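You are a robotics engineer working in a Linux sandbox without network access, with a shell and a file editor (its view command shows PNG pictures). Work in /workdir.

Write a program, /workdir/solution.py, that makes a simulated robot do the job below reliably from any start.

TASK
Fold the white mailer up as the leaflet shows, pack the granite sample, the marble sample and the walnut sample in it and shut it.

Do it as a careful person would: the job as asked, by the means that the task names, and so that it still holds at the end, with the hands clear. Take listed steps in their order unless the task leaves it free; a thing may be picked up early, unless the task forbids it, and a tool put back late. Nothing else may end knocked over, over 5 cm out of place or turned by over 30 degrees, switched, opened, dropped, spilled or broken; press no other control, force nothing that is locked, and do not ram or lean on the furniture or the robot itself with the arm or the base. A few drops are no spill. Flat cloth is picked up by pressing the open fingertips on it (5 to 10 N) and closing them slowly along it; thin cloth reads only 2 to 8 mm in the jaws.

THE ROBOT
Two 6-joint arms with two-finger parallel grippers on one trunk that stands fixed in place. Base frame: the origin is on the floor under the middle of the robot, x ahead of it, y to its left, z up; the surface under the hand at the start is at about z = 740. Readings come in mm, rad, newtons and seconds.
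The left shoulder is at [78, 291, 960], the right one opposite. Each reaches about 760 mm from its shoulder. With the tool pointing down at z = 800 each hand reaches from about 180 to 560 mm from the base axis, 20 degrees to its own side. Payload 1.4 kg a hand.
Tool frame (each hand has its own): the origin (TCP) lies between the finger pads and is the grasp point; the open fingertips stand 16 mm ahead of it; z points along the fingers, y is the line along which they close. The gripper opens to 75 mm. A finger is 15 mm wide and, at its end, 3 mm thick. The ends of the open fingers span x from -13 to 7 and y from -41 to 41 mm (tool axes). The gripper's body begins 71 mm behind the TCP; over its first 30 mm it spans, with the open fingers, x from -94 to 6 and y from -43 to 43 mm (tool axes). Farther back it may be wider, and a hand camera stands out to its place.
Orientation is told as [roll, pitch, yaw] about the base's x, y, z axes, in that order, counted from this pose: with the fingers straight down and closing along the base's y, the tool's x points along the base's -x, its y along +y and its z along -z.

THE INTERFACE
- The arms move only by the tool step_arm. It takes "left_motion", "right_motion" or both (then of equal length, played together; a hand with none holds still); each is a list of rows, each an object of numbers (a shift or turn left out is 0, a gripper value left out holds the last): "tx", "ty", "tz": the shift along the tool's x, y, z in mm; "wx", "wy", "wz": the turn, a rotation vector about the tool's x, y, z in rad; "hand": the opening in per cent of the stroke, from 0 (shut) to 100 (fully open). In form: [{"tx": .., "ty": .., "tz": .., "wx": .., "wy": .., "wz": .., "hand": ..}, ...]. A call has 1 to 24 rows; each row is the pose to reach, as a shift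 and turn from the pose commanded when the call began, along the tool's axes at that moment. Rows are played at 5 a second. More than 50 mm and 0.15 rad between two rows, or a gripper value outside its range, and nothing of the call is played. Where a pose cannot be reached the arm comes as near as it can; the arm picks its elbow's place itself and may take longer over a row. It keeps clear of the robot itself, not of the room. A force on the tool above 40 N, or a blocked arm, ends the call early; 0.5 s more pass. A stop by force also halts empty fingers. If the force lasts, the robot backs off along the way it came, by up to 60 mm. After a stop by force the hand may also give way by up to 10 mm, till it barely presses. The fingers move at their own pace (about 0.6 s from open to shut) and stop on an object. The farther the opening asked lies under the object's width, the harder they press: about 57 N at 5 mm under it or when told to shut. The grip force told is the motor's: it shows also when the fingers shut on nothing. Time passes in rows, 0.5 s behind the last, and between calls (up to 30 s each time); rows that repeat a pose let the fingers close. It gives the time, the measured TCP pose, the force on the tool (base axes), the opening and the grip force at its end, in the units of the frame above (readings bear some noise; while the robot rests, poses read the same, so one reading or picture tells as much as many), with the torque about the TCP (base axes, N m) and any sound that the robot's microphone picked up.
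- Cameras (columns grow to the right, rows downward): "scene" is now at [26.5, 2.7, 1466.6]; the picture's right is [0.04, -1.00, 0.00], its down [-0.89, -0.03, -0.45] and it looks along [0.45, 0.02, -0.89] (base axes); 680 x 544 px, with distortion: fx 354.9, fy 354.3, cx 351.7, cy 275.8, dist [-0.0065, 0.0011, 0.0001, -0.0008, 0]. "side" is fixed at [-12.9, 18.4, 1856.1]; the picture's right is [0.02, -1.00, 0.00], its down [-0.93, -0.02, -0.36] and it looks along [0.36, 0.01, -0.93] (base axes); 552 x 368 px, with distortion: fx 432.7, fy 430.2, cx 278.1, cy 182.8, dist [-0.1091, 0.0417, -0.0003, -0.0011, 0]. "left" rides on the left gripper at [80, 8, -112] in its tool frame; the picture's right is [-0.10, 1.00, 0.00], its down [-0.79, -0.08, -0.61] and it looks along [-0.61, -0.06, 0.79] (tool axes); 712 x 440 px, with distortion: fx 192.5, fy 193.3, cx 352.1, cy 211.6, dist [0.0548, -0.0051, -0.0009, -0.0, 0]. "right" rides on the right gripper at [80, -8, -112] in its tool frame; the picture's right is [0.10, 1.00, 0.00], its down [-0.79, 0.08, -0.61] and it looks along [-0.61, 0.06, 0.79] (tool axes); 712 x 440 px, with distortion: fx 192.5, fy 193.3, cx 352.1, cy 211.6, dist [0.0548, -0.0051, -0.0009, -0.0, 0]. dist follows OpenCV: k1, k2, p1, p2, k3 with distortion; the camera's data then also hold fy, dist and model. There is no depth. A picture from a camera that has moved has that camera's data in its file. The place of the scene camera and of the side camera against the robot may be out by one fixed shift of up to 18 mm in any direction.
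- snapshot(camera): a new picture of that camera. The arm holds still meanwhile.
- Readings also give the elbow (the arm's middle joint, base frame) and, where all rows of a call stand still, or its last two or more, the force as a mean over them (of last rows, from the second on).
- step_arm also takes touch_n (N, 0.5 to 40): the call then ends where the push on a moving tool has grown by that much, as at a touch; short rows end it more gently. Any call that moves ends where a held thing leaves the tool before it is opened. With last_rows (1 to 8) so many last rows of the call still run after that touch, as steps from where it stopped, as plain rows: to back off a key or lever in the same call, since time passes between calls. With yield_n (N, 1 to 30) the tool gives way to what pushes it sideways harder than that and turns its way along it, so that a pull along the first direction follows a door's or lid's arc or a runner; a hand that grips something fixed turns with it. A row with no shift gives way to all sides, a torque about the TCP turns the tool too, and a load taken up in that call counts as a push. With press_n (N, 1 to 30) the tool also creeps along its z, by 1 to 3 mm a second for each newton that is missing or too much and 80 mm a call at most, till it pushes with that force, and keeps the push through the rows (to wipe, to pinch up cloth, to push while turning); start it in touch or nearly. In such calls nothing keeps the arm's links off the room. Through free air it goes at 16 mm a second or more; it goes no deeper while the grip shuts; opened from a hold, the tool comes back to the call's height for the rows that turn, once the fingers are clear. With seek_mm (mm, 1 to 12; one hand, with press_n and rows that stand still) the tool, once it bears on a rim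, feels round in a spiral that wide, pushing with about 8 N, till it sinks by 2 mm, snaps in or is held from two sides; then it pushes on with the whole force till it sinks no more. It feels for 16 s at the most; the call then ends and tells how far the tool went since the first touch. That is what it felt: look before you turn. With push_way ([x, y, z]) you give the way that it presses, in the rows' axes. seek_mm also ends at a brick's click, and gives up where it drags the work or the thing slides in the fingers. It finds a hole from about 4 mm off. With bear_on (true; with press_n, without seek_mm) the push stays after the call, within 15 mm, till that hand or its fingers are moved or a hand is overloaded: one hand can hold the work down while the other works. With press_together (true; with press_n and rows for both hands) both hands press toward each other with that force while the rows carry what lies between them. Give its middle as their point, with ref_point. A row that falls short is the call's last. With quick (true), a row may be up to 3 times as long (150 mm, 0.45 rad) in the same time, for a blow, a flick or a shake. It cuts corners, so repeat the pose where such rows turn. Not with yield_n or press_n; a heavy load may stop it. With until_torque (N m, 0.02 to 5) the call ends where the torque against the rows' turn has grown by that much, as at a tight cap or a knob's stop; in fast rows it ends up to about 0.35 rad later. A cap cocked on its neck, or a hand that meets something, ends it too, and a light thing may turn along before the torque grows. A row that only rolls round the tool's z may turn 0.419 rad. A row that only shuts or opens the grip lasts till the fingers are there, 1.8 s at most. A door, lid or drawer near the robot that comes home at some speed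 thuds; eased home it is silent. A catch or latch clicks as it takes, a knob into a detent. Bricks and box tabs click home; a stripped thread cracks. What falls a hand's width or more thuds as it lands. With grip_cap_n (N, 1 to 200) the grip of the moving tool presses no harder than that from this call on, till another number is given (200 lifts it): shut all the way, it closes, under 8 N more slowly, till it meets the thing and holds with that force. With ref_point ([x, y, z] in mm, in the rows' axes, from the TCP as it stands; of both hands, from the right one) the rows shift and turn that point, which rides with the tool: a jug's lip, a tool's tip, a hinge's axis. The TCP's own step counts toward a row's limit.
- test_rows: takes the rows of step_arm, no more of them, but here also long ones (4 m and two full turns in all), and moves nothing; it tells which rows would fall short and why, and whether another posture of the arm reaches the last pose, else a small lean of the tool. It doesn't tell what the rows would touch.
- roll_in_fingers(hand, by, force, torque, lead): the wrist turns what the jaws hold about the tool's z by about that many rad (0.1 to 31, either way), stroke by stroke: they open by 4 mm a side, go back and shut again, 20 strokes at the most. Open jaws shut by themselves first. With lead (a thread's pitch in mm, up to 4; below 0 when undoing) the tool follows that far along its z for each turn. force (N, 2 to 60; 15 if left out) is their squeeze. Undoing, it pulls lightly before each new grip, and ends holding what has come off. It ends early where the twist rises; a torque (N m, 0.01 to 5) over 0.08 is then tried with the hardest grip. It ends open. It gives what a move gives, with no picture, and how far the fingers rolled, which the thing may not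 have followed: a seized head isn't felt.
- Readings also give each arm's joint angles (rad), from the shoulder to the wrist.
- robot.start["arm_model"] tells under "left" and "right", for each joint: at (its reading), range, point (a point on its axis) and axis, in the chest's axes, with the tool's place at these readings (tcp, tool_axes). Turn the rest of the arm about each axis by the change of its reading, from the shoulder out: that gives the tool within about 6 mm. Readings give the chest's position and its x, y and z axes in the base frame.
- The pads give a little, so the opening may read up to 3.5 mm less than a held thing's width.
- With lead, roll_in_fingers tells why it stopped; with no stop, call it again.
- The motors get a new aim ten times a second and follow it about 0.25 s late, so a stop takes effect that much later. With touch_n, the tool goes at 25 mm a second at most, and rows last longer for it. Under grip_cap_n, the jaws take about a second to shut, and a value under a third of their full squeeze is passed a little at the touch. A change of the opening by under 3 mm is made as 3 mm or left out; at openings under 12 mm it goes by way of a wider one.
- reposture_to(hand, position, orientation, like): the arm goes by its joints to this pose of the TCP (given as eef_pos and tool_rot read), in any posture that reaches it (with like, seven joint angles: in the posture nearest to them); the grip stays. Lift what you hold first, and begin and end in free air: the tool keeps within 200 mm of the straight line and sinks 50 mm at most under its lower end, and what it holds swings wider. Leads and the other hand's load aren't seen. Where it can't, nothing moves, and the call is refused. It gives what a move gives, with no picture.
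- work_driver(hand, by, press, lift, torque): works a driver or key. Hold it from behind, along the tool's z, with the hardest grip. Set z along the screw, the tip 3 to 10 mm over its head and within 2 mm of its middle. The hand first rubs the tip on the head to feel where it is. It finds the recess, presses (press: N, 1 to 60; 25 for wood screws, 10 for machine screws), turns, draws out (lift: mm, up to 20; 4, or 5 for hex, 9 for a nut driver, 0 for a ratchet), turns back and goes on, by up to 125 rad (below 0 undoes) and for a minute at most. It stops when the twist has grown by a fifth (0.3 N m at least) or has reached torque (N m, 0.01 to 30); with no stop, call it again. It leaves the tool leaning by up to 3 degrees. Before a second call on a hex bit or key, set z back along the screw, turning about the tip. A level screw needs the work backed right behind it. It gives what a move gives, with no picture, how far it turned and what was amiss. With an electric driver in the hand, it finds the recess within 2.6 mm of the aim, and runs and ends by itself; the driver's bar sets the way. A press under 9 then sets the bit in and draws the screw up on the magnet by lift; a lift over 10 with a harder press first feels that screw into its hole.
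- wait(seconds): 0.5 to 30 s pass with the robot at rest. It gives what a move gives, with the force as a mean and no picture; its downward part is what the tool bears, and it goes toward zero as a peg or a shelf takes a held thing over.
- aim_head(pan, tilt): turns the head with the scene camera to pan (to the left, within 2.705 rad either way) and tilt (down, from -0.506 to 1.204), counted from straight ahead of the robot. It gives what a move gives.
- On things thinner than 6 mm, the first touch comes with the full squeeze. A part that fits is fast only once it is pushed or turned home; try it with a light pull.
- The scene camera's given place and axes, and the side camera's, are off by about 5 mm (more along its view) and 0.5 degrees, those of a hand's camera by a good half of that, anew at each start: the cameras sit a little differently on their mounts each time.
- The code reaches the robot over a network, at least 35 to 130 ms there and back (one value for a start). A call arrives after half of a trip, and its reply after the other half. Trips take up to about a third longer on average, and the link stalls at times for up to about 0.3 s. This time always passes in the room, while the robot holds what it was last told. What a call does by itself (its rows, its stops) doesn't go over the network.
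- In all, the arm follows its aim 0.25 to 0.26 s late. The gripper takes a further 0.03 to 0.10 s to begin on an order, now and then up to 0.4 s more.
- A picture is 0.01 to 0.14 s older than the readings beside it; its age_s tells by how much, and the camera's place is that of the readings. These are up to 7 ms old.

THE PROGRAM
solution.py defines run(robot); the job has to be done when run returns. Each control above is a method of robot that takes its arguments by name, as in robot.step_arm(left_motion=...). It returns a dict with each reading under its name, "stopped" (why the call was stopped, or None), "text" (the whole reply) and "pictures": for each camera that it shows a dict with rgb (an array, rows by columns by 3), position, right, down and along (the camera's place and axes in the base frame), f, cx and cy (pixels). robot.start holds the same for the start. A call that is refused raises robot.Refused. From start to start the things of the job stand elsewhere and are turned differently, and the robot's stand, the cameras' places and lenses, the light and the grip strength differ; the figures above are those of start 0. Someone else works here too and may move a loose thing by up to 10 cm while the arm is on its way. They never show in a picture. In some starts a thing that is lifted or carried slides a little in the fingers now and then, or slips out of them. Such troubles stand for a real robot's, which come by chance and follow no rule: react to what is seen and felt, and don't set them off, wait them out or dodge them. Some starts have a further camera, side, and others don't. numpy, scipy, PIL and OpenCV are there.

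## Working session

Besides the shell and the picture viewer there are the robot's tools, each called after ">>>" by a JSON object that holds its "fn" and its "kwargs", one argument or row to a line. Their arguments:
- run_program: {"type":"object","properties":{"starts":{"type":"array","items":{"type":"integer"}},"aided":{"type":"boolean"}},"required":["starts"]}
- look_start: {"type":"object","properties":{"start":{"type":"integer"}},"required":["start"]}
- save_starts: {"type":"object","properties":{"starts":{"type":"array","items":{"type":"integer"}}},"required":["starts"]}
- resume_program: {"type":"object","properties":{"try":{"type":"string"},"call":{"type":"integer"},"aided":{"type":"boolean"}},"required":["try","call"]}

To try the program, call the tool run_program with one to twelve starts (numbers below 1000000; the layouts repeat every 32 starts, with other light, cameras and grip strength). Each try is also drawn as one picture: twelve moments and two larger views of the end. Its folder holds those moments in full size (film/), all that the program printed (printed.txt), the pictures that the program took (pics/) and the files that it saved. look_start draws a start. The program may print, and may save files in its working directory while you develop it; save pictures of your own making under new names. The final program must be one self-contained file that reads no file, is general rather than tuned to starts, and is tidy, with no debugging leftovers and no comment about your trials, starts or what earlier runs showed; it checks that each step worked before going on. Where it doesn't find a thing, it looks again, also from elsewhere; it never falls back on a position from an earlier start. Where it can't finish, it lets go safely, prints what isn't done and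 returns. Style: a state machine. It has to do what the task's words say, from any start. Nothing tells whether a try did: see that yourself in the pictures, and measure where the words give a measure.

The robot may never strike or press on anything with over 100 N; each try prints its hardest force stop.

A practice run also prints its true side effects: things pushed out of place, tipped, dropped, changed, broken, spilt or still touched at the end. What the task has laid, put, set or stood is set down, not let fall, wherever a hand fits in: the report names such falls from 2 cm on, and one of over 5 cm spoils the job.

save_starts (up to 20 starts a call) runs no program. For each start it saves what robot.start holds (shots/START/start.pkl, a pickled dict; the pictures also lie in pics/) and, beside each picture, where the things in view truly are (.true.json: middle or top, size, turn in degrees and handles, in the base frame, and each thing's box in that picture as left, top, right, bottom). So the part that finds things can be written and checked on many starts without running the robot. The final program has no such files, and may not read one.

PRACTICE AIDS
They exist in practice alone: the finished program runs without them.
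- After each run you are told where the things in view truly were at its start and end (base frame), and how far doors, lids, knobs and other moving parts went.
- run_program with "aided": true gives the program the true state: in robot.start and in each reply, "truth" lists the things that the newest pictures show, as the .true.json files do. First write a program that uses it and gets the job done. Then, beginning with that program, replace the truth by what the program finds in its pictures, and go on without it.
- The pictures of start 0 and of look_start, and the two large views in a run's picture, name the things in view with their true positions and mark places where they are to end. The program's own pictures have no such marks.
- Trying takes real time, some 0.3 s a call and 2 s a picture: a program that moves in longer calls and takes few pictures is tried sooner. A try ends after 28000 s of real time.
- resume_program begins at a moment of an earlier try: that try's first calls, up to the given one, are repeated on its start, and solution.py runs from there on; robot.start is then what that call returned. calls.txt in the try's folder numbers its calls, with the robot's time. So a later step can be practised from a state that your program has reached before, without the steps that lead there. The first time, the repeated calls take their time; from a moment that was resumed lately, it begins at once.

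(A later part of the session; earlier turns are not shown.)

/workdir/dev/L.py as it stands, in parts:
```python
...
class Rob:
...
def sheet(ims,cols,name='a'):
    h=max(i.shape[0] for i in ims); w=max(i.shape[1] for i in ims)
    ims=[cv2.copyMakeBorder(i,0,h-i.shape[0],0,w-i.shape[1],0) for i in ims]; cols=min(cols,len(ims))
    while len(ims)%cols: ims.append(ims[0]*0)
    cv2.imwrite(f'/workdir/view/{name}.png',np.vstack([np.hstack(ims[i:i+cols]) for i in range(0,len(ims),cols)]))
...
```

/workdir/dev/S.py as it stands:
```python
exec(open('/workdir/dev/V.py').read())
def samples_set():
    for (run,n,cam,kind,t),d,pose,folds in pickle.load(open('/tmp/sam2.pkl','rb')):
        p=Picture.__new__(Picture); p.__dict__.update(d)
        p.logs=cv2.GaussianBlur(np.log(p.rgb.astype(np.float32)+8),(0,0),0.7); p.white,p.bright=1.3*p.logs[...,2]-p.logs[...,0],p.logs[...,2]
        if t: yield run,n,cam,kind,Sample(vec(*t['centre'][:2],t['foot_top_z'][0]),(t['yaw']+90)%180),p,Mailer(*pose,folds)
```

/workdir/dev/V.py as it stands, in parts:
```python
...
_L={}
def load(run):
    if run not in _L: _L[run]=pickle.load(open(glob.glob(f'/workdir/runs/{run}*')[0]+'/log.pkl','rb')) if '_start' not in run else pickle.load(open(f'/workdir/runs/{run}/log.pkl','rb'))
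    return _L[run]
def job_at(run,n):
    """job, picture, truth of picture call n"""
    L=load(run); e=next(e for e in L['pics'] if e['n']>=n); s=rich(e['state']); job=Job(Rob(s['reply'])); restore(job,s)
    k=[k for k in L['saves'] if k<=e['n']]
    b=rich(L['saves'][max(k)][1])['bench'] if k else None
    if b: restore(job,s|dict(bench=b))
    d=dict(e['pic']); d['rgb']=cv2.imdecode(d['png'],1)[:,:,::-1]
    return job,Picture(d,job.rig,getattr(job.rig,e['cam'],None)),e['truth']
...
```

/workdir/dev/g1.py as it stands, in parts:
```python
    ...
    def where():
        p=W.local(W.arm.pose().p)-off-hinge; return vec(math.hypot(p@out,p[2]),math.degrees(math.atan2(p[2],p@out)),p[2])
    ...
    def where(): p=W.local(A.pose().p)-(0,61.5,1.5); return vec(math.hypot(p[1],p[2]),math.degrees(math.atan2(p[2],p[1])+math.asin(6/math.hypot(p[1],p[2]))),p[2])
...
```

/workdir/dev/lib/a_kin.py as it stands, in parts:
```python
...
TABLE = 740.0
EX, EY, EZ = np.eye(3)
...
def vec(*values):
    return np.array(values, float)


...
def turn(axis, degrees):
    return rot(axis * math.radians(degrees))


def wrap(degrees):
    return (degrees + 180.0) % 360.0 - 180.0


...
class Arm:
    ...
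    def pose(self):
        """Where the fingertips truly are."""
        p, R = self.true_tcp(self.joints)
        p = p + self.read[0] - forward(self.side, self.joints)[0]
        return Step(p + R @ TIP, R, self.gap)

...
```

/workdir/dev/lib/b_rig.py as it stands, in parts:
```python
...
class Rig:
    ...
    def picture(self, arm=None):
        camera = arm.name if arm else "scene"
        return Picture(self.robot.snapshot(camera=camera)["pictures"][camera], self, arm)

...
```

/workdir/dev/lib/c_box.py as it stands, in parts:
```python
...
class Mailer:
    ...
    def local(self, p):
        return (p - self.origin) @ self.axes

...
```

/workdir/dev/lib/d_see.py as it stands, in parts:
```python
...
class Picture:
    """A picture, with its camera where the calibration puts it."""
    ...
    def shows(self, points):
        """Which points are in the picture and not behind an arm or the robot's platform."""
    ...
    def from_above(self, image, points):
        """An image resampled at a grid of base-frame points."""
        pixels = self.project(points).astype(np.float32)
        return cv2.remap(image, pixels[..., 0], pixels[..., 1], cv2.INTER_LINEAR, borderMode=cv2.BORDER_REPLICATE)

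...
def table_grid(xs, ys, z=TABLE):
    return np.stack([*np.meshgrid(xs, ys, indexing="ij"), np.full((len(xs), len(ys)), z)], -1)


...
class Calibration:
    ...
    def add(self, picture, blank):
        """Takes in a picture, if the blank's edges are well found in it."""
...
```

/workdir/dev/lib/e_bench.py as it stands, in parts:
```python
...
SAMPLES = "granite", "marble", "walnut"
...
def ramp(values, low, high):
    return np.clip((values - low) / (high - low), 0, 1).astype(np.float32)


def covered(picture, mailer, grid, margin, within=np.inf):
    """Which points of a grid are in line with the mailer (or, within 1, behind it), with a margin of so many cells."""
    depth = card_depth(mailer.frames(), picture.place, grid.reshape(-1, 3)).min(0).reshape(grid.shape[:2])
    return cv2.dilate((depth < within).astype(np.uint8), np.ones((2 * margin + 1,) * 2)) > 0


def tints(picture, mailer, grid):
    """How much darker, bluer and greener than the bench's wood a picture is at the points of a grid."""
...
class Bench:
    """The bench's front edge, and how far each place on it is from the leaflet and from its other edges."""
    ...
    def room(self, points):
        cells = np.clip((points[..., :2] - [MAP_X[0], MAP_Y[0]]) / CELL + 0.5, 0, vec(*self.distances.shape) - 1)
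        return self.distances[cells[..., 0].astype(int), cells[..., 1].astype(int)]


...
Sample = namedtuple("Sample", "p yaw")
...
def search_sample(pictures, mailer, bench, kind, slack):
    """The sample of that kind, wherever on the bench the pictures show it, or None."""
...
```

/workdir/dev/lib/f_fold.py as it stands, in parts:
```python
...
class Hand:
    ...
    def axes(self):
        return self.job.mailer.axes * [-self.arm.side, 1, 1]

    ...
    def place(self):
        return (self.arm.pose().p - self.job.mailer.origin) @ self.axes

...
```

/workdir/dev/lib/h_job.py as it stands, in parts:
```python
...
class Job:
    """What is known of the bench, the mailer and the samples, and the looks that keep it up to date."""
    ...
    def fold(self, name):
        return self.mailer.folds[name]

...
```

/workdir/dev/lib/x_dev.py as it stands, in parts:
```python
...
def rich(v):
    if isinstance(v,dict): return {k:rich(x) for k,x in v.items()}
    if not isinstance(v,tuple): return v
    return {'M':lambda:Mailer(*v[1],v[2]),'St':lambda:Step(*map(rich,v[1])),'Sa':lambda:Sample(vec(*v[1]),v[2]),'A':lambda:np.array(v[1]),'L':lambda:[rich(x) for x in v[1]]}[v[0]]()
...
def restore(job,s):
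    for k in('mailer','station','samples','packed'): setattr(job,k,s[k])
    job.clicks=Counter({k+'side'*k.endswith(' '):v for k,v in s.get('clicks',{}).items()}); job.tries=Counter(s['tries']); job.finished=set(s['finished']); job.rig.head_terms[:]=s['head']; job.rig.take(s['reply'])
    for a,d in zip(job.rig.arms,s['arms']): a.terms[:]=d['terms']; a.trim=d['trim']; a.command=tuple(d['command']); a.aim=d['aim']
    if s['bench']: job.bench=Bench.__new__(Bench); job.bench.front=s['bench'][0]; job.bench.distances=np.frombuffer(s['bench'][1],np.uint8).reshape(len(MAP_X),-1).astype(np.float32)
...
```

View /workdir/view/a.png

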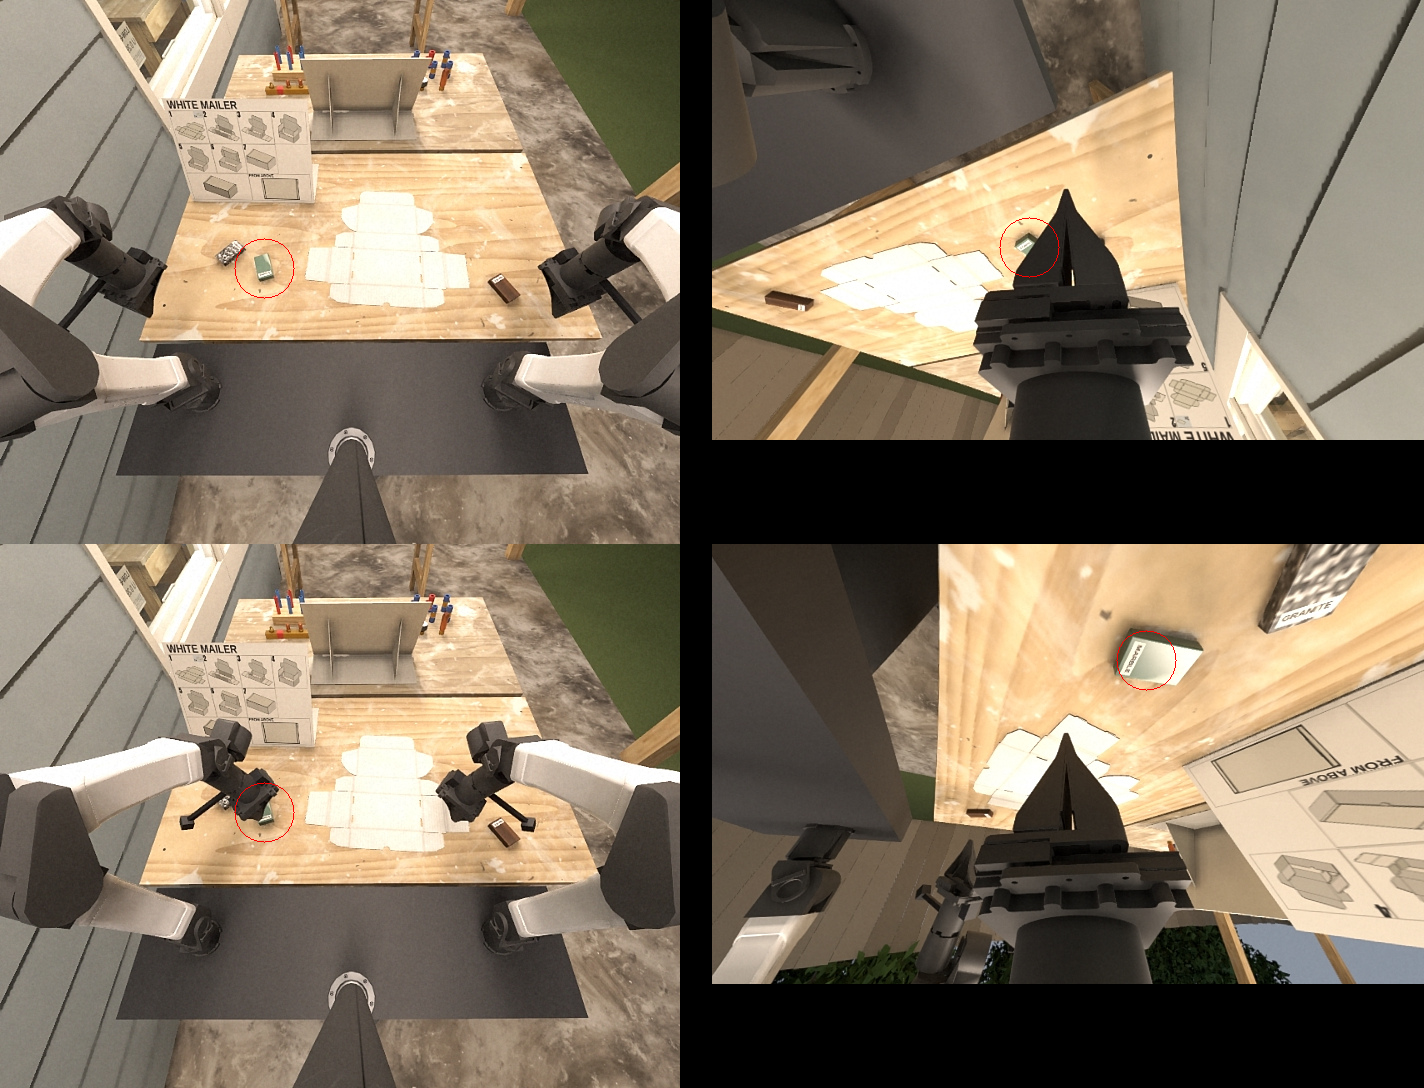

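```bash
cd /workdir/dev; cat t_sam3.py; cat t_find.py; ls ../shots | tr '\n' ' '; grep -n "class Picture" -A45 lib/d_see.py | head -70
```

```text
exec(open('/workdir/dev/S.py').read())
rng=np.random.default_rng(0); R={}
for run,n,cam,kind,t,p,m in samples_set():
    if cam=='scene': continue
    inbox=t.p[2]>741
    s,sure=locate_sample([p],m,kind,t.p+[*rng.normal(0,4,2),0],36)
    null=max(locate_sample([p],m,kind,t.p+[*d,0],20)[1] for d in ([(0,100),(-80,-50)] if not inbox else [(0,52),(0,-52)]))
    R.setdefault((kind,inbox),[]).append((abs(wrap(2*(s.yaw-t.yaw)))/2,sure,null,run[2]+'.'+run[9:],n,np.linalg.norm((s.p-t.p)[:2])))
for k,v in R.items():
    a=np.array([x[:3] for x in v]); print(k,len(v),'yaw med/max %.1f %.1f'%(np.median(a[:,0]),a[:,0].max()),'sure min/med %.2f %.2f'%(a[:,1].min(),np.median(a[:,1])),'null max %.2f'%a[:,2].max(),
      [(x[3],x[4],round(x[0]),round(float(x[1]),2),round(float(x[2]),2),round(x[5])) for x in v if x[0]>6 or x[1]<.45 or x[2]>.25 or x[5]>18][:8])
exec(open('/workdir/dev/V.py').read())
import os
runs=sys.argv[1:] or sorted(os.path.basename(r) for r in glob.glob('/workdir/runs/05[25]_start*'))
for run in runs:
    L=load(run); starts=[n for n,(name,_) in sorted(L['saves'].items()) if name=='find samples'][:2]
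    for n0 in starts:
        n1=min(k for k in L['saves'] if k>n0); ns=[e['n'] for e in L['pics'] if n0<e['n']<=n1][:-3]
        for i in range(0,len(ns),3):
            J=[job_at(run,n) for n in ns[i:i+3]]; job,T=J[-1][0],J[-1][2]; out=f'{run} {ns[i]} '
            for k in SAMPLES:
                t=T.get(k+' sample'); best=[]
                _l=locate_sample
                def locate_sample(*a): r=_l(*a); best.append(r); return r
                s=search_sample([j[1] for j in J],job.mailer,job.bench,k,0); locate_sample=_l
                best.sort(key=lambda r:-r[1]); b=best[0]; second=[r[1] for r in best if np.linalg.norm(r[0].p-b[0].p)>40] or [0]
                out+=f' | {k[:3]} {b[1]:.2f}/{second[0]:.2f} '+(f"{(b[0].p[:2]-t['centre'][:2]).round()} {wrap(2*(b[0].yaw-t['yaw']-90))/2:.0f}" if t else '?')+('' if s else ' MISSED')
            print(out)
    _L.clear()
0 1 10 11 12 13 14 15 16 17 18 19 2 20 21 3 4 5 6 7 8 9 8:class Picture:
9-    """A picture, with its camera where the calibration puts it."""
10-
11-    def __init__(self, data, rig, arm=None):
12-        self.rgb, self.arm = np.ascontiguousarray(data["rgb"]), arm
13-        self.focus, self.centre = vec(data["f"], data.get("fy", data["f"])), vec(data["cx"], data["cy"])
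14-        self.lens = vec(*data.get("dist", [0.0] * 5))
15-        self.given = vec(*data["position"]), vec(data["right"], data["down"], data["along"]).T
16-        self.terms, self.spread = (arm.terms, ARM_SPREAD) if arm else (rig.head_terms, HEAD_SPREAD)
17-        self.joints, self.strain = (arm.joints, np.linalg.norm(arm.aim.push)) if arm else (None, 0.0)
18-        spheres = [[part[:-3] if other is arm else part for part in other.spheres()] for other in rig.arms]
19-        self.spheres = [np.concatenate(parts) for parts in zip(*spheres)]
20-        self.logs = cv2.GaussianBlur(np.log(self.rgb.astype(np.float32) + 8), (0, 0), 0.7)
21-        self.white, self.bright = 1.3 * self.logs[..., 2] - self.logs[..., 0], self.logs[..., 2]
22-        self.place, self.axes = self.camera()
23-
24-    def camera(self):
25-        place, axes = self.given
26-        if not self.arm:
27-            return place + self.terms[:3], axes @ rot(self.terms[3:])
28-        p, R = forward(self.arm.side, self.joints)[:2]
29-        true_p, true_R = self.arm.true_tcp(self.joints)
30-        return true_p + true_R @ ((place - p) @ R + self.terms[24:27]), true_R @ rot(self.terms[27:]) @ R.T @ axes
31-
32-    def project(self, points):
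33-        d = (points - self.place) @ self.axes
34-        depth = np.maximum(d[..., 2], 1)
35-        x, y = d[..., 0] / depth, d[..., 1] / depth
36-        k1, k2, p1, p2, k3 = self.lens
37-        r2 = np.minimum(x * x + y * y, 6)
38-        grow = 1 + r2 * (k1 + r2 * (k2 + r2 * k3))
39-        bent = np.stack([x * grow + 2 * p1 * x * y + p2 * (r2 + 2 * x * x),
40-                         y * grow + p1 * (r2 + 2 * y * y) + 2 * p2 * x * y], -1)
41-        return bent * self.focus + self.centre
42-
43-    def framed(self, points):
44-        pixels = self.project(points)
45-        inside = (pixels > 3).all(-1) & (pixels < vec(*self.rgb.shape[1::-1]) - 4).all(-1)
46-        return inside & ((points - self.place) @ self.axes[:, 2] > 30)
47-
48-    def shows(self, points):
49-        """Which points are in the picture and not behind an arm or the robot's platform."""
50-        rays = points - self.place
51-        lengths = np.linalg.norm(rays, axis=-1, keepdims=True)
52-        centres, radii = self.spheres[0] - self.place, self.spheres[1]
53-        along = rays / lengths @ centres.T
```

```bash
cd /workdir/dev; cat S.py; cat > t_col.py <<'E'
exec(open('/workdir/dev/V.py').read())
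import os
runs=sorted(os.path.basename(r) for r in glob.glob('/workdir/runs/0[5-9]?_start*') if os.path.exists(r+'/log.pkl'))
seen=set(); out=[]
for run in runs[::-1]:
    st=run.split('start')[1]
    try: L=load(run)
    except Exception as e: continue
    S=sorted((n,name) for n,(name,_) in L['saves'].items())
    if st in seen or not any(nm=='find samples' for _,nm in S): _L.clear(); continue
    seen.add(st)
    for e in L['pics']:
        name=[nm for n,nm in S if n<e['n']][-1]
        if not name or name.split()[0] not in('find','clear','pack') or 'white mailer' not in e['truth']: continue
        try: job,p,T=job_at(run,e['n'])
        except Exception: continue
        out.append(dict(run=run,n=e['n'],name=name,cam=e['cam'],e=e,bench=job.bench and (job.bench.front,job.bench.distances.astype(np.uint8))))
        if sum(o['run']==run for o in out)>60: break
    _L.clear()
pickle.dump(out,open('/tmp/colset.pkl','wb')); print(len(seen),len(out),sorted(map(int,seen)))
E
time python3 t_col.py
```

```text
exec(open('/workdir/dev/V.py').read())
def samples_set():
    for (run,n,cam,kind,t),d,pose,folds in pickle.load(open('/tmp/sam2.pkl','rb')):
        p=Picture.__new__(Picture); p.__dict__.update(d)
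        p.logs=cv2.GaussianBlur(np.log(p.rgb.astype(np.float32)+8),(0,0),0.7); p.white,p.bright=1.3*p.logs[...,2]-p.logs[...,0],p.logs[...,2]
        if t: yield run,n,cam,kind,Sample(vec(*t['centre'][:2],t['foot_top_z'][0]),(t['yaw']+90)%180),p,Mailer(*pose,folds)Traceback (most recent call last):
  File "/workdir/dev/t_col.py", line 9, in <module>
    S=sorted((n,name) for n,(name,_) in L['saves'].items())
                                        ~^^^^^^^^^
TypeError: list indices must be integers or slices, not str

real	0m20.734s
user	0m19.218s
sys	0m1.641s
```

```bash
cd /workdir/dev; sed -i 's/    try: L=load(run)/    try: L=load(run); L["saves"].items()/' t_col.py; time python3 t_col.py
cat > C.py <<'E'
exec(open('/workdir/dev/V.py').read())
def colset(filt=lambda o:True):
    for o in pickle.load(open('/tmp/colset.pkl','rb')):
        if not filt(o): continue
        e=o['e']; s=rich(e['state']); job=Job(Rob(s['reply'])); restore(job,s)
        if o['bench']: job.bench=Bench.__new__(Bench); job.bench.front=o['bench'][0]; job.bench.distances=o['bench'][1].astype(np.float32)
        d=dict(e['pic']); d['rgb']=cv2.imdecode(d['png'],1)[:,:,::-1]
        p=Picture(d,job.rig,getattr(job.rig,e['cam'],None)); T=e['truth']; off=job.mailer.pose[:2]-T['white mailer']['centre'][:2]
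        true={k:Sample(vec(*(T[k+' sample']['centre'][:2]+off),T[k+' sample']['centre'][2]-9),(T[k+' sample']['yaw']+90)%180) for k in SAMPLES if k+' sample' in T}
        yield o,job,p,true
E
cat > /tmp/s.py <<'E'
exec(open('/workdir/dev/C.py').read())
rows=[]
for o,job,p,true in colset():
    for k,t in true.items():
        if t.p[2]>745: continue
        g=(table_grid(np.arange(-30,31,4.),np.arange(-14,15,4.),0)@turn(EZ,t.yaw).T+t.p+18*EZ)
        if p.shows(g).mean()<.95 or covered(p,job.mailer,g,0,1).any() or np.linalg.norm(t.p-p.place)>2.2*(p.place[2]-740): continue
        v=np.stack(tints(p,job.mailer,g),-1).reshape(-1,3); rows.append((k+('in' if t.p[2]>741 else ''),o['cam']=='scene',o['run'],o['n'],v))
    g=table_grid(np.arange(-80,81,8.),np.arange(-40,41,8.),3)@job.mailer.axes.T+job.mailer.origin
    if not job.packed and o['name']!='pack granite' or o['name']=='pack granite' and not job.packed and 'granite' in job.samples:
        ok=p.shows(g)&~covered(p,job.mailer,g+6*EZ,0,1)
        if ok.sum()>40 and np.linalg.norm(job.mailer.origin-p.place)<2.2*(p.place[2]-740): rows.append(('card'+('in' if job.fold('front')>45 else ''),o['cam']=='scene',o['run'],o['n'],np.stack(tints(p,job.mailer,g),-1)[ok]))
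pickle.dump(rows,open('/tmp/rows.pkl','wb'))
col=dict(marble=(0,170,0),marblein=(0,230,160),granite=(200,0,0),granitein=(255,160,0),walnut=(0,0,220),walnutin=(150,100,255),card=(0,0,0),cardin=(130,130,130))
ims=[]
for which in range(2):
    im=np.full((560,640,3),255,np.uint8)
    f=(lambda d,b,g:(int(160+b*400),int(400-g*500))) if which==0 else (lambda d,b,g:(int(160+d*250),int(330-(g-b/3)*700)))
    for a in np.arange(-.4,1.6,.1): 
        cv2.line(im,f(0,a,-1) if not which else f(a,0,-1),f(0,a,1) if not which else f(a,0,1),(230,230,230) if abs(a)>.01 else (150,150,150)); cv2.line(im,f(-1,-1,a) if not which else f(-1,0,a),f(2,2,a) if not which else f(2,0,a),(230,230,230) if abs(a)>.01 else (150,150,150))
    for k,sc,run,n,v in rows: cv2.circle(im,f(*np.median(v,0)),2,col[k],-1 if sc else 1)
    cv2.putText(im,['x blue, y green (grid .1)','x dark, y green-blue/3 (grid .1)'][which],(5,15),0,.5,(0,0,0)); ims.append(im)
sheet(ims,2); print(Counter(r[0] for r in rows))
E
time python3 /tmp/s.py
```

```text
43 1817 [0, 1, 2, 4, 5, 6, 9, 10, 12, 13, 14, 15, 20, 21, 32, 33, 34, 35, 36, 37, 38, 39, 40, 41, 42, 43, 44, 45, 46, 47, 48, 49, 50, 51, 52, 53, 64, 65, 69, 71, 75, 77, 81]
Counter({'walnut': 413, 'card': 413, 'marble': 395, 'granite': 321, 'granitein': 306, 'marblein': 161, 'walnutin': 68, 'cardin': 68})
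real	0m21.464s
user	0m19.865s
sys	0m1.718s

real	0m24.581s
user	0m24.539s
sys	0m0.228s
```

View /workdir/view/a.png

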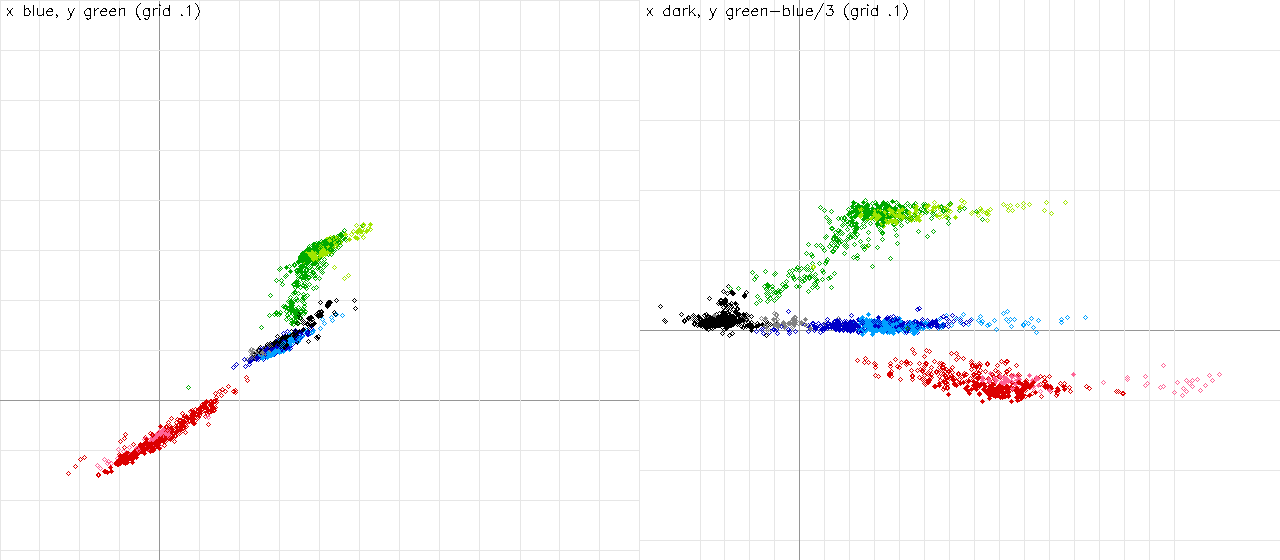

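```bash
cd /workdir/dev; cat > t_sam4.py <<'E'
exec(open('/workdir/dev/C.py').read())
kinds=sys.argv[1].split(','); 
if len(sys.argv)>2: exec(open(sys.argv[2]).read())
rng=np.random.default_rng(0); R={}; F=[]; trip=[]; count=Counter()
for o,job,p,true in colset():
    m=job.mailer
    if o['name']=='find samples' and job.bench:
        trip=([] if o['cam']=='scene' else trip)+[p]
        if len(trip)==3 and count[o['run'],'f']<3:
            count[o['run'],'f']+=1
            for k in kinds:
                if k not in true or true[k].p[2]>741: continue
                best=[]; _l=locate_sample
                def locate_sample(*a): r=_l(*a); best.append(r); return r
                search_sample(trip,m,job.bench,k,0); locate_sample=_l
                ok=[r[1] for r in best if np.linalg.norm(r[0].p-true[k].p)<22]; bad=[r[1] for r in best if np.linalg.norm(r[0].p-true[k].p)>45]
                F.append((k,max(ok or [0]),max(bad or [0]),o['run'][9:],o['n']))
        continue
    if o['cam']=='scene': continue
    for k in kinds:
        t=true.get(k)
        if t is None or t.p[2]>745 or np.linalg.norm((t.p-p.arm.pose().p)[:2])>60 or count[o['run'],k,t.p[2]>741]>3: continue
        inbox=t.p[2]>741; count[o['run'],k,inbox]+=1
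        s,sure=locate_sample([p],m,k,t.p+[*rng.normal(0,4,2),0],36)
        null=max(locate_sample([p],m,k,t.p+[*d,0],20)[1] for d in ([(0,-100*p.arm.side),(-80,-50)] if not inbox else [(0,58),(0,-58)]))
        R.setdefault((k,inbox),[]).append((abs(wrap(2*(s.yaw-t.yaw)))/2,sure,null,o['run'][9:],o['n'],np.linalg.norm((s.p-t.p)[:2])))
for k,v in R.items():
    a=np.array([x[:3] for x in v]); print(k,len(v),'yaw med/max %.1f %.1f'%(np.median(a[:,0]),a[:,0].max()),'sure min/med %.2f %.2f'%(a[:,1].min(),np.median(a[:,1])),'null max %.2f'%a[:,2].max(),
      [(x[3],x[4],round(x[0]),round(float(x[1]),2),round(float(x[2]),2),round(x[5])) for x in v if x[0]>8 or x[1]<.4 or x[2]>.25 or x[5]>12][:12])
for k in kinds:
    v=[x for x in F if x[0]==k]; print('search',k,len(v),'true med %.2f false max %.2f'%(np.median([x[1] for x in v]),max(x[2] for x in v)),[(x[3],x[4],round(float(x[1]),2),round(float(x[2]),2)) for x in v if x[1]<.48+.1*(k=='granite') or x[2]>.3+.14*(k=='granite')][:16])
E
cat > /tmp/c1.py <<'E'
def sample_looks(picture, mailer, grid, kind):
    dark, blue, green = tints(picture, mailer, grid)
    hue, card = green - blue / 3, covered(picture, mailer, grid, 1)
    if kind == "marble":
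        own = ramp(hue, 0.025, 0.06) * ramp(blue, 0.1, 0.2) * np.where(card, ramp(dark, -0.15, 0), 1)
    elif kind == "walnut":
        own = ramp(-hue, 0.02, 0.05) * ramp(dark, -0.1, 0.15) * ramp(blue, 0.42, 0.3)
    else:
        grain = cv2.GaussianBlur(np.abs(picture.bright - cv2.medianBlur(picture.bright, 5)), (0, 0), 1.5)
        own = ramp(picture.from_above(grain, grid), 0.008, 0.03) * ramp(blue, 0.08, 0.18) * ramp(hue, 0.08, 0.04)
    thing = np.maximum(own, ramp(blue, 0.12, 0.24) * ~card)
    steep = np.linalg.norm(grid - picture.place, axis=-1) < 2.2 * (picture.place[2] - TABLE)
    return own, thing, (steep & picture.shows(grid) & ~covered(picture, mailer, grid, 0, 1)).astype(np.float32)
E
export OMP_NUM_THREADS=1 OPENBLAS_NUM_THREADS=1; (time python3 t_sam4.py marble,granite > /tmp/o1.txt) 2>&1 | grep real & python3 t_sam4.py marble,granite /tmp/c1.py > /tmp/o2.txt; wait; cat /tmp/o1.txt; echo NEW; cat /tmp/o2.txt
```

```text
real	5m27.656s
('marble', np.False_) 116 yaw med/max 2.0 6.0 sure min/med 0.46 0.75 null max 0.26 [('15', 748, 2, 0.77, 0.26, 30)]
('granite', np.False_) 134 yaw med/max 2.0 7.0 sure min/med 0.58 0.82 null max 0.44 [('48', 60, 1, 0.86, 0.44, 4), ('48', 62, 1, 0.86, 0.42, 3), ('41', 71, 2, 0.88, 0.25, 4)]
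('granite', np.True_) 78 yaw med/max 5.0 89.0 sure min/med 0.63 0.81 null max 0.53 [('81', 483, 5, 0.77, 0.38, 29), ('81', 508, 0, 0.81, 0.32, 30), ('77', 489, 3, 0.83, 0.26, 8), ('77', 517, 6, 0.83, 0.28, 8), ('75', 466, 6, 0.83, 0.32, 8), ('75', 490, 9, 0.83, 0.34, 8), ('69', 508, 2, 0.86, 0.27, 22), ('69', 535, 4, 0.85, 0.33, 17), ('65', 470, 3, 0.81, 0.24, 26), ('65', 495, 1, 0.81, 0.3, 4), ('64', 482, 5, 0.8, 0.27, 5), ('64', 511, 10, 0.82, 0.34, 9)]
('marble', np.True_) 77 yaw med/max 2.0 88.0 sure min/med 0.65 0.81 null max 0.42 [('81', 532, 1, 0.67, 0.26, 18), ('69', 535, 1, 0.82, 0.2, 15), ('65', 520, 4, 0.67, 0.24, 17), ('51', 516, 4, 0.8, 0.3, 8), ('42', 541, 2, 0.85, 0.27, 12), ('42', 565, 4, 0.86, 0.26, 4), ('35', 547, 2, 0.82, 0.23, 29), ('35', 572, 0, 0.81, 0.25, 4), ('53', 521, 6, 0.81, 0.3, 6), ('48', 492, 4, 0.69, 0.24, 17), ('48', 514, 3, 0.73, 0.27, 18), ('46', 524, 1, 0.81, 0.28, 9)]
search marble 96 true med 0.65 false max 0.72 [('81', 39, 0.7, 0.37), ('81', 43, 0.66, 0.39), ('75', 43, 0.67, 0.32), ('71', 39, 0.63, 0.68), ('71', 43, 0.53, 0.68), ('71', 65, 0.58, 0.72), ('69', 43, 0.59, 0.33), ('64', 43, 0.52, 0.31), ('51', 44, 0.0, 0.15), ('53', 44, 0.35, 0.03), ('53', 448, 0.0, 0.06), ('48', 39, 0.7, 0.37), ('48', 43, 0.7, 0.66), ('44', 39, 0.65, 0.33), ('44', 43, 0.69, 0.39), ('34', 44, 0.2, 0.24)]
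search granite 92 true med 0.73 false max 0.69 [('81', 43, 0.78, 0.5), ('77', 39, 0.74, 0.5), ('77', 43, 0.0, 0.54), ('75', 39, 0.7, 0.47), ('75', 43, 0.7, 0.49), ('71', 39, 0.63, 0.45), ('71', 43, 0.43, 0.4), ('71', 65, 0.44, 0.38), ('69', 39, 0.79, 0.51), ('69', 43, 0.61, 0.51), ('69', 486, 0.65, 0.49), ('65', 39, 0.73, 0.49), ('65', 43, 0.68, 0.47), ('64', 39, 0.63, 0.45), ('51', 40, 0.82, 0.5), ('42', 44, 0.64, 0.52)]
NEW
('marble', np.False_) 116 yaw med/max 1.0 6.0 sure min/med 0.53 0.79 null max 0.27 [('15', 748, 2, 0.82, 0.27, 30)]
('granite', np.False_) 134 yaw med/max 2.0 7.0 sure min/med 0.58 0.82 null max 0.44 [('48', 60, 1, 0.86, 0.44, 4), ('48', 62, 1, 0.86, 0.42, 3), ('41', 71, 2, 0.88, 0.26, 4)]
('granite', np.True_) 78 yaw med/max 5.0 89.0 sure min/med 0.68 0.82 null max 0.51 [('81', 483, 5, 0.77, 0.38, 29), ('81', 508, 0, 0.82, 0.32, 30), ('77', 489, 3, 0.83, 0.27, 8), ('77', 517, 6, 0.83, 0.28, 8), ('75', 466, 6, 0.83, 0.31, 8), ('75', 490, 9, 0.84, 0.34, 8), ('69', 508, 2, 0.86, 0.27, 22), ('69', 535, 4, 0.86, 0.31, 17), ('65', 470, 3, 0.81, 0.24, 26), ('65', 495, 1, 0.81, 0.29, 18), ('64', 482, 5, 0.82, 0.27, 5), ('64', 511, 10, 0.83, 0.34, 9)]
('marble', np.True_) 77 yaw med/max 2.0 6.0 sure min/med 0.70 0.82 null max 0.31 [('81', 532, 1, 0.76, 0.26, 6), ('69', 535, 1, 0.83, 0.18, 13), ('69', 556, 3, 0.78, 0.27, 7), ('65', 495, 1, 0.83, 0.2, 17), ('51', 516, 4, 0.81, 0.27, 6), ('42', 541, 2, 0.85, 0.2, 12), ('35', 547, 2, 0.8, 0.2, 13), ('35', 572, 0, 0.83, 0.25, 4), ('53', 521, 2, 0.81, 0.3, 6), ('48', 492, 4, 0.7, 0.24, 17), ('48', 514, 3, 0.79, 0.27, 4), ('44', 492, 3, 0.8, 0.21, 13)]
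search marble 96 true med 0.72 false max 0.44 [('71', 43, 0.48, 0.44), ('71', 65, 0.6, 0.35), ('51', 44, 0.0, 0.01), ('53', 44, 0.4, 0.0), ('53', 448, 0.0, 0.02), ('34', 44, 0.21, 0.14), ('47', 44, 0.05, 0.11), ('21', 38, 0.36, 0.01), ('2', 38, 0.16, 0.01), ('15', 37, 0.0, 0.12), ('15', 770, 0.16, 0.13)]
search granite 92 true med 0.73 false max 0.69 [('81', 39, 0.71, 0.5), ('81', 43, 0.78, 0.5), ('77', 39, 0.74, 0.5), ('77', 43, 0.0, 0.54), ('75', 39, 0.7, 0.47), ('75', 43, 0.7, 0.49), ('71', 39, 0.63, 0.45), ('71', 43, 0.44, 0.39), ('71', 65, 0.47, 0.36), ('69', 39, 0.79, 0.51), ('69', 43, 0.61, 0.51), ('69', 486, 0.65, 0.49), ('65', 39, 0.73, 0.49), ('65', 43, 0.68, 0.47), ('64', 39, 0.63, 0.45), ('51', 40, 0.82, 0.5)]
```

```bash
cd /workdir/dev; cat > /tmp/s.py <<'E'
exec(open('/workdir/dev/C.py').read()); exec(open('/tmp/c1.py').read())
trip=[]; count=Counter(); ims=[]
for o,job,p,true in colset(lambda o:o['name']=='find samples'):
    m=job.mailer
    if not job.bench: continue
    trip=([] if o['cam']=='scene' else trip)+[p]
    if len(trip)==3 and count[o['run']]<2:
        count[o['run']]+=1
        for k in ['granite']+['marble']*(o['run'][9:]=='71'):
            if k not in true or true[k].p[2]>741: continue
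            best=[]; _l=locate_sample
            def locate_sample(*a): r=_l(*a); best.append(r); return r
            search_sample(trip,m,job.bench,k,0); locate_sample=_l
            bad=sorted([r for r in best if np.linalg.norm(r[0].p-true[k].p)>45],key=lambda r:-r[1])
            if bad and bad[0][1]>.4:
                s=bad[0][0]; print(o['run'],o['n'],k,round(float(bad[0][1]),2),s.p[:2],'local',m.local(s.p)[:2].round(),'front',job.bench.front,'room',round(float(job.bench.room(s.p))),'true',round(float(max([r[1] for r in best if np.linalg.norm(r[0].p-true[k].p)<22] or [0])),2))
E
export OMP_NUM_THREADS=1; python3 /tmp/s.py
```

```text
085_start81 39 granite 0.5 [725. 130.] local [-308.  164.] front 247.5 room 0 true 0.71
085_start81 43 granite 0.5 [720. 132.] local [-309.  159.] front 247.5 room 0 true 0.78
085_start77 39 granite 0.5 [691. 242.] local [296. 215.] front 202.5 room 0 true 0.74
085_start77 43 granite 0.54 [689. 242.] local [294. 216.] front 202.5 room 0 true 0.0
085_start75 39 granite 0.47 [684. 167.] local [-399.  103.] front 197.5 room 0 true 0.7
085_start75 43 granite 0.49 [684. 215.] local [-437.   74.] front 197.5 room 0 true 0.7
085_start71 39 granite 0.45 [699. 427.] local [-544.  239.] front 212.5 room 0 true 0.63
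085_start71 43 marble 0.44 [ 820. -571.] local [446. 416.] front 212.5 room 62 true 0.48
085_start69 39 granite 0.51 [719. 200.] local [141. 445.] front 202.5 room 0 true 0.79
085_start69 43 granite 0.51 [717. 202.] local [139. 446.] front 202.5 room 0 true 0.61
085_start65 39 granite 0.49 [800. 278.] local [ 229. -339.] front 302.5 room 0 true 0.73
085_start65 43 granite 0.47 [800. 274.] local [ 225. -338.] front 302.5 room 0 true 0.68
085_start64 39 granite 0.45 [619. 256.] local [-258.  308.] front 207.5 room 0 true 0.63
085_start64 43 granite 0.41 [ 183. -160.] local [ 102. -176.] front 207.5 room 250 true 0.67
085_start51 40 granite 0.5 [672. 326.] local [-427.  -13.] front 197.5 room 0 true 0.82
085_start42 40 granite 0.56 [597. 283.] local [-199.  359.] front 197.5 room 0 true 0.79
085_start42 44 granite 0.52 [ 770. -511.] local [613. 396.] front 197.5 room 10 true 0.64
079_start40 39 granite 0.42 [779. 223.] local [-424.  194.] front 297.5 room 0 true 0.73
079_start40 43 granite 0.43 [777. 273.] local [-470.  174.] front 297.5 room 0 true 0.68
078_start53 40 granite 0.45 [664. 290.] local [-275.  148.] front 197.5 room 0 true 0.74
078_start53 44 granite 0.41 [664. 279.] local [-265.  153.] front 197.5 room 0 true 0.74
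078_start48 39 granite 0.49 [747. 132.] local [-278.  248.] front 252.5 room 0 true 0.74
078_start46 40 granite 0.54 [652. 188.] local [  0. 382.] front 197.5 room 0 true 0.67
078_start46 44 granite 0.44 [654. 188.] local [  1. 384.] front 197.5 room 0 true 0.67
078_start44 43 granite 0.5 [737. 206.] local [-239.  262.] front 247.5 room 0 true 0.71
078_start38 39 granite 0.56 [780. 164.] local [332. 285.] front 257.5 room 0 true 0.76
078_start38 43 granite 0.56 [780. 164.] local [332. 285.] front 257.5 room 0 true 0.8
078_start36 39 granite 0.44 [612. 271.] local [-304.  289.] front 192.5 room 0 true 0.69
078_start36 43 granite 0.41 [610. 216.] local [-252.  273.] front 192.5 room 0 true 0.77
078_start34 40 granite 0.52 [695. 372.] local [-305.  174.] front 197.5 room 0 true 0.75
078_start34 44 granite 0.69 [ 295. -537.] local [687. 217.] front 197.5 room 62 true 0.75
078_start32 39 granite 0.48 [614. 250.] local [-251.  304.] front 202.5 room 0 true 0.75
078_start32 43 granite 0.4 [ 740. -445.] local [455. 341.] front 202.5 room 180 true 0.75
077_start52 39 granite 0.57 [825. 194.] local [145. 478.] front 302.5 room 0 true 0.79
077_start52 43 granite 0.55 [822. 246.] local [120. 523.] front 302.5 room 0 true 0.79
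077_start50 39 granite 0.5 [754. 193.] local [ 88. 456.] front 237.5 room 0 true 0.72
077_start50 43 granite 0.48 [750. 245.] local [ 57. 497.] front 237.5 room 0 true 0.4
077_start45 39 granite 0.45 [687. 295.] local [314. 265.] front 197.5 room 0 true 0.76
077_start45 43 granite 0.5 [687. 240.] local [294. 214.] front 197.5 room 0 true 0.0
077_start37 39 granite 0.51 [715. 206.] local [140. 443.] front 207.5 room 0 true 0.77
077_start37 43 granite 0.57 [ 185. -203.] local [-206. -131.] front 207.5 room 250 true 0.68
077_start33 39 granite 0.59 [798. 275.] local [ 226. -336.] front 302.5 room 0 true 0.73
077_start33 43 granite 0.57 [800. 275.] local [ 225. -338.] front 302.5 room 0 true 0.69
076_start49 44 granite 0.47 [ 840. -585.] local [332. 479.] front 252.5 room 121 true 0.81
076_start47 40 granite 0.48 [667. 225.] local [ 133. -400.] front 242.5 room 0 true 0.71
076_start47 44 granite 0.45 [667. 226.] local [ 134. -401.] front 242.5 room 0 true 0.71
076_start43 39 granite 0.46 [692. 219.] local [-444.   75.] front 197.5 room 0 true 0.73
076_start43 43 granite 0.5 [688. 220.] local [-443.   72.] front 197.5 room 0 true 0.69
076_start41 39 granite 0.55 [740. 162.] local [-304.   76.] front 302.5 room 0 true 0.75
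076_start41 43 granite 0.46 [737. 213.] local [-340.   39.] front 302.5 room 0 true 0.81
076_start39 43 granite 0.59 [696. 217.] local [-336.  251.] front 207.5 room 0 true 0.56
064_start9 37 granite 0.47 [ 872. -543.] local [124. 646.] front 297.5 room 120 true 0.8
064_start5 33 granite 0.54 [716. 198.] local [141. 443.] front 207.5 room 0 true 0.77
064_start5 37 granite 0.54 [716. 201.] local [140. 446.] front 207.5 room 0 true 0.62
064_start2 34 granite 0.49 [695. 369.] local [-302.  175.] front 212.5 room 0 true 0.79
064_start2 38 granite 0.64 [ 294. -539.] local [690. 214.] front 212.5 room 96 true 0.77
064_start14 33 granite 0.43 [658. 185.] local [  5. 387.] front 192.5 room 0 true 0.73
064_start14 37 granite 0.42 [667. 142.] local [ 48. 376.] front 192.5 room 0 true 0.72
064_start13 33 granite 0.49 [689. 290.] local [313. 263.] front 202.5 room 0 true 0.73
064_start13 37 granite 0.51 [ 179. -199.] local [-337.  -14.] front 202.5 room 250 true 0.0
064_start12 33 granite 0.54 [731. 199.] local [-233.  264.] front 252.5 room 0 true 0.74
064_start12 37 granite 0.55 [729. 257.] local [-291.  257.] front 252.5 room 0 true 0.75
064_start10 34 granite 0.5 [598. 282.] local [-200.  361.] front 192.5 room 0 true 0.82
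055_start6 33 granite 0.49 [782. 219.] local [340. 339.] front 257.5 room 0 true 0.67
055_start6 37 granite 0.49 [782. 218.] local [340. 338.] front 257.5 room 0 true 0.77
055_start20 33 granite 0.5 [793. 386.] local [ 26. 638.] front 292.5 room 0 true 0.79
055_start15 33 granite 0.5 [662. 175.] local [  98. -363.] front 237.5 room 0 true 0.72
055_start15 37 granite 0.45 [658. 174.] local [ 100. -359.] front 237.5 room 0 true 0.61
055_start1 33 granite 0.46 [800. 498.] local [ 436. -420.] front 297.5 room 0 true 0.71
055_start1 37 granite 0.43 [ 862. -461.] local [-483. -139.] front 297.5 room 120 true 0.71
```

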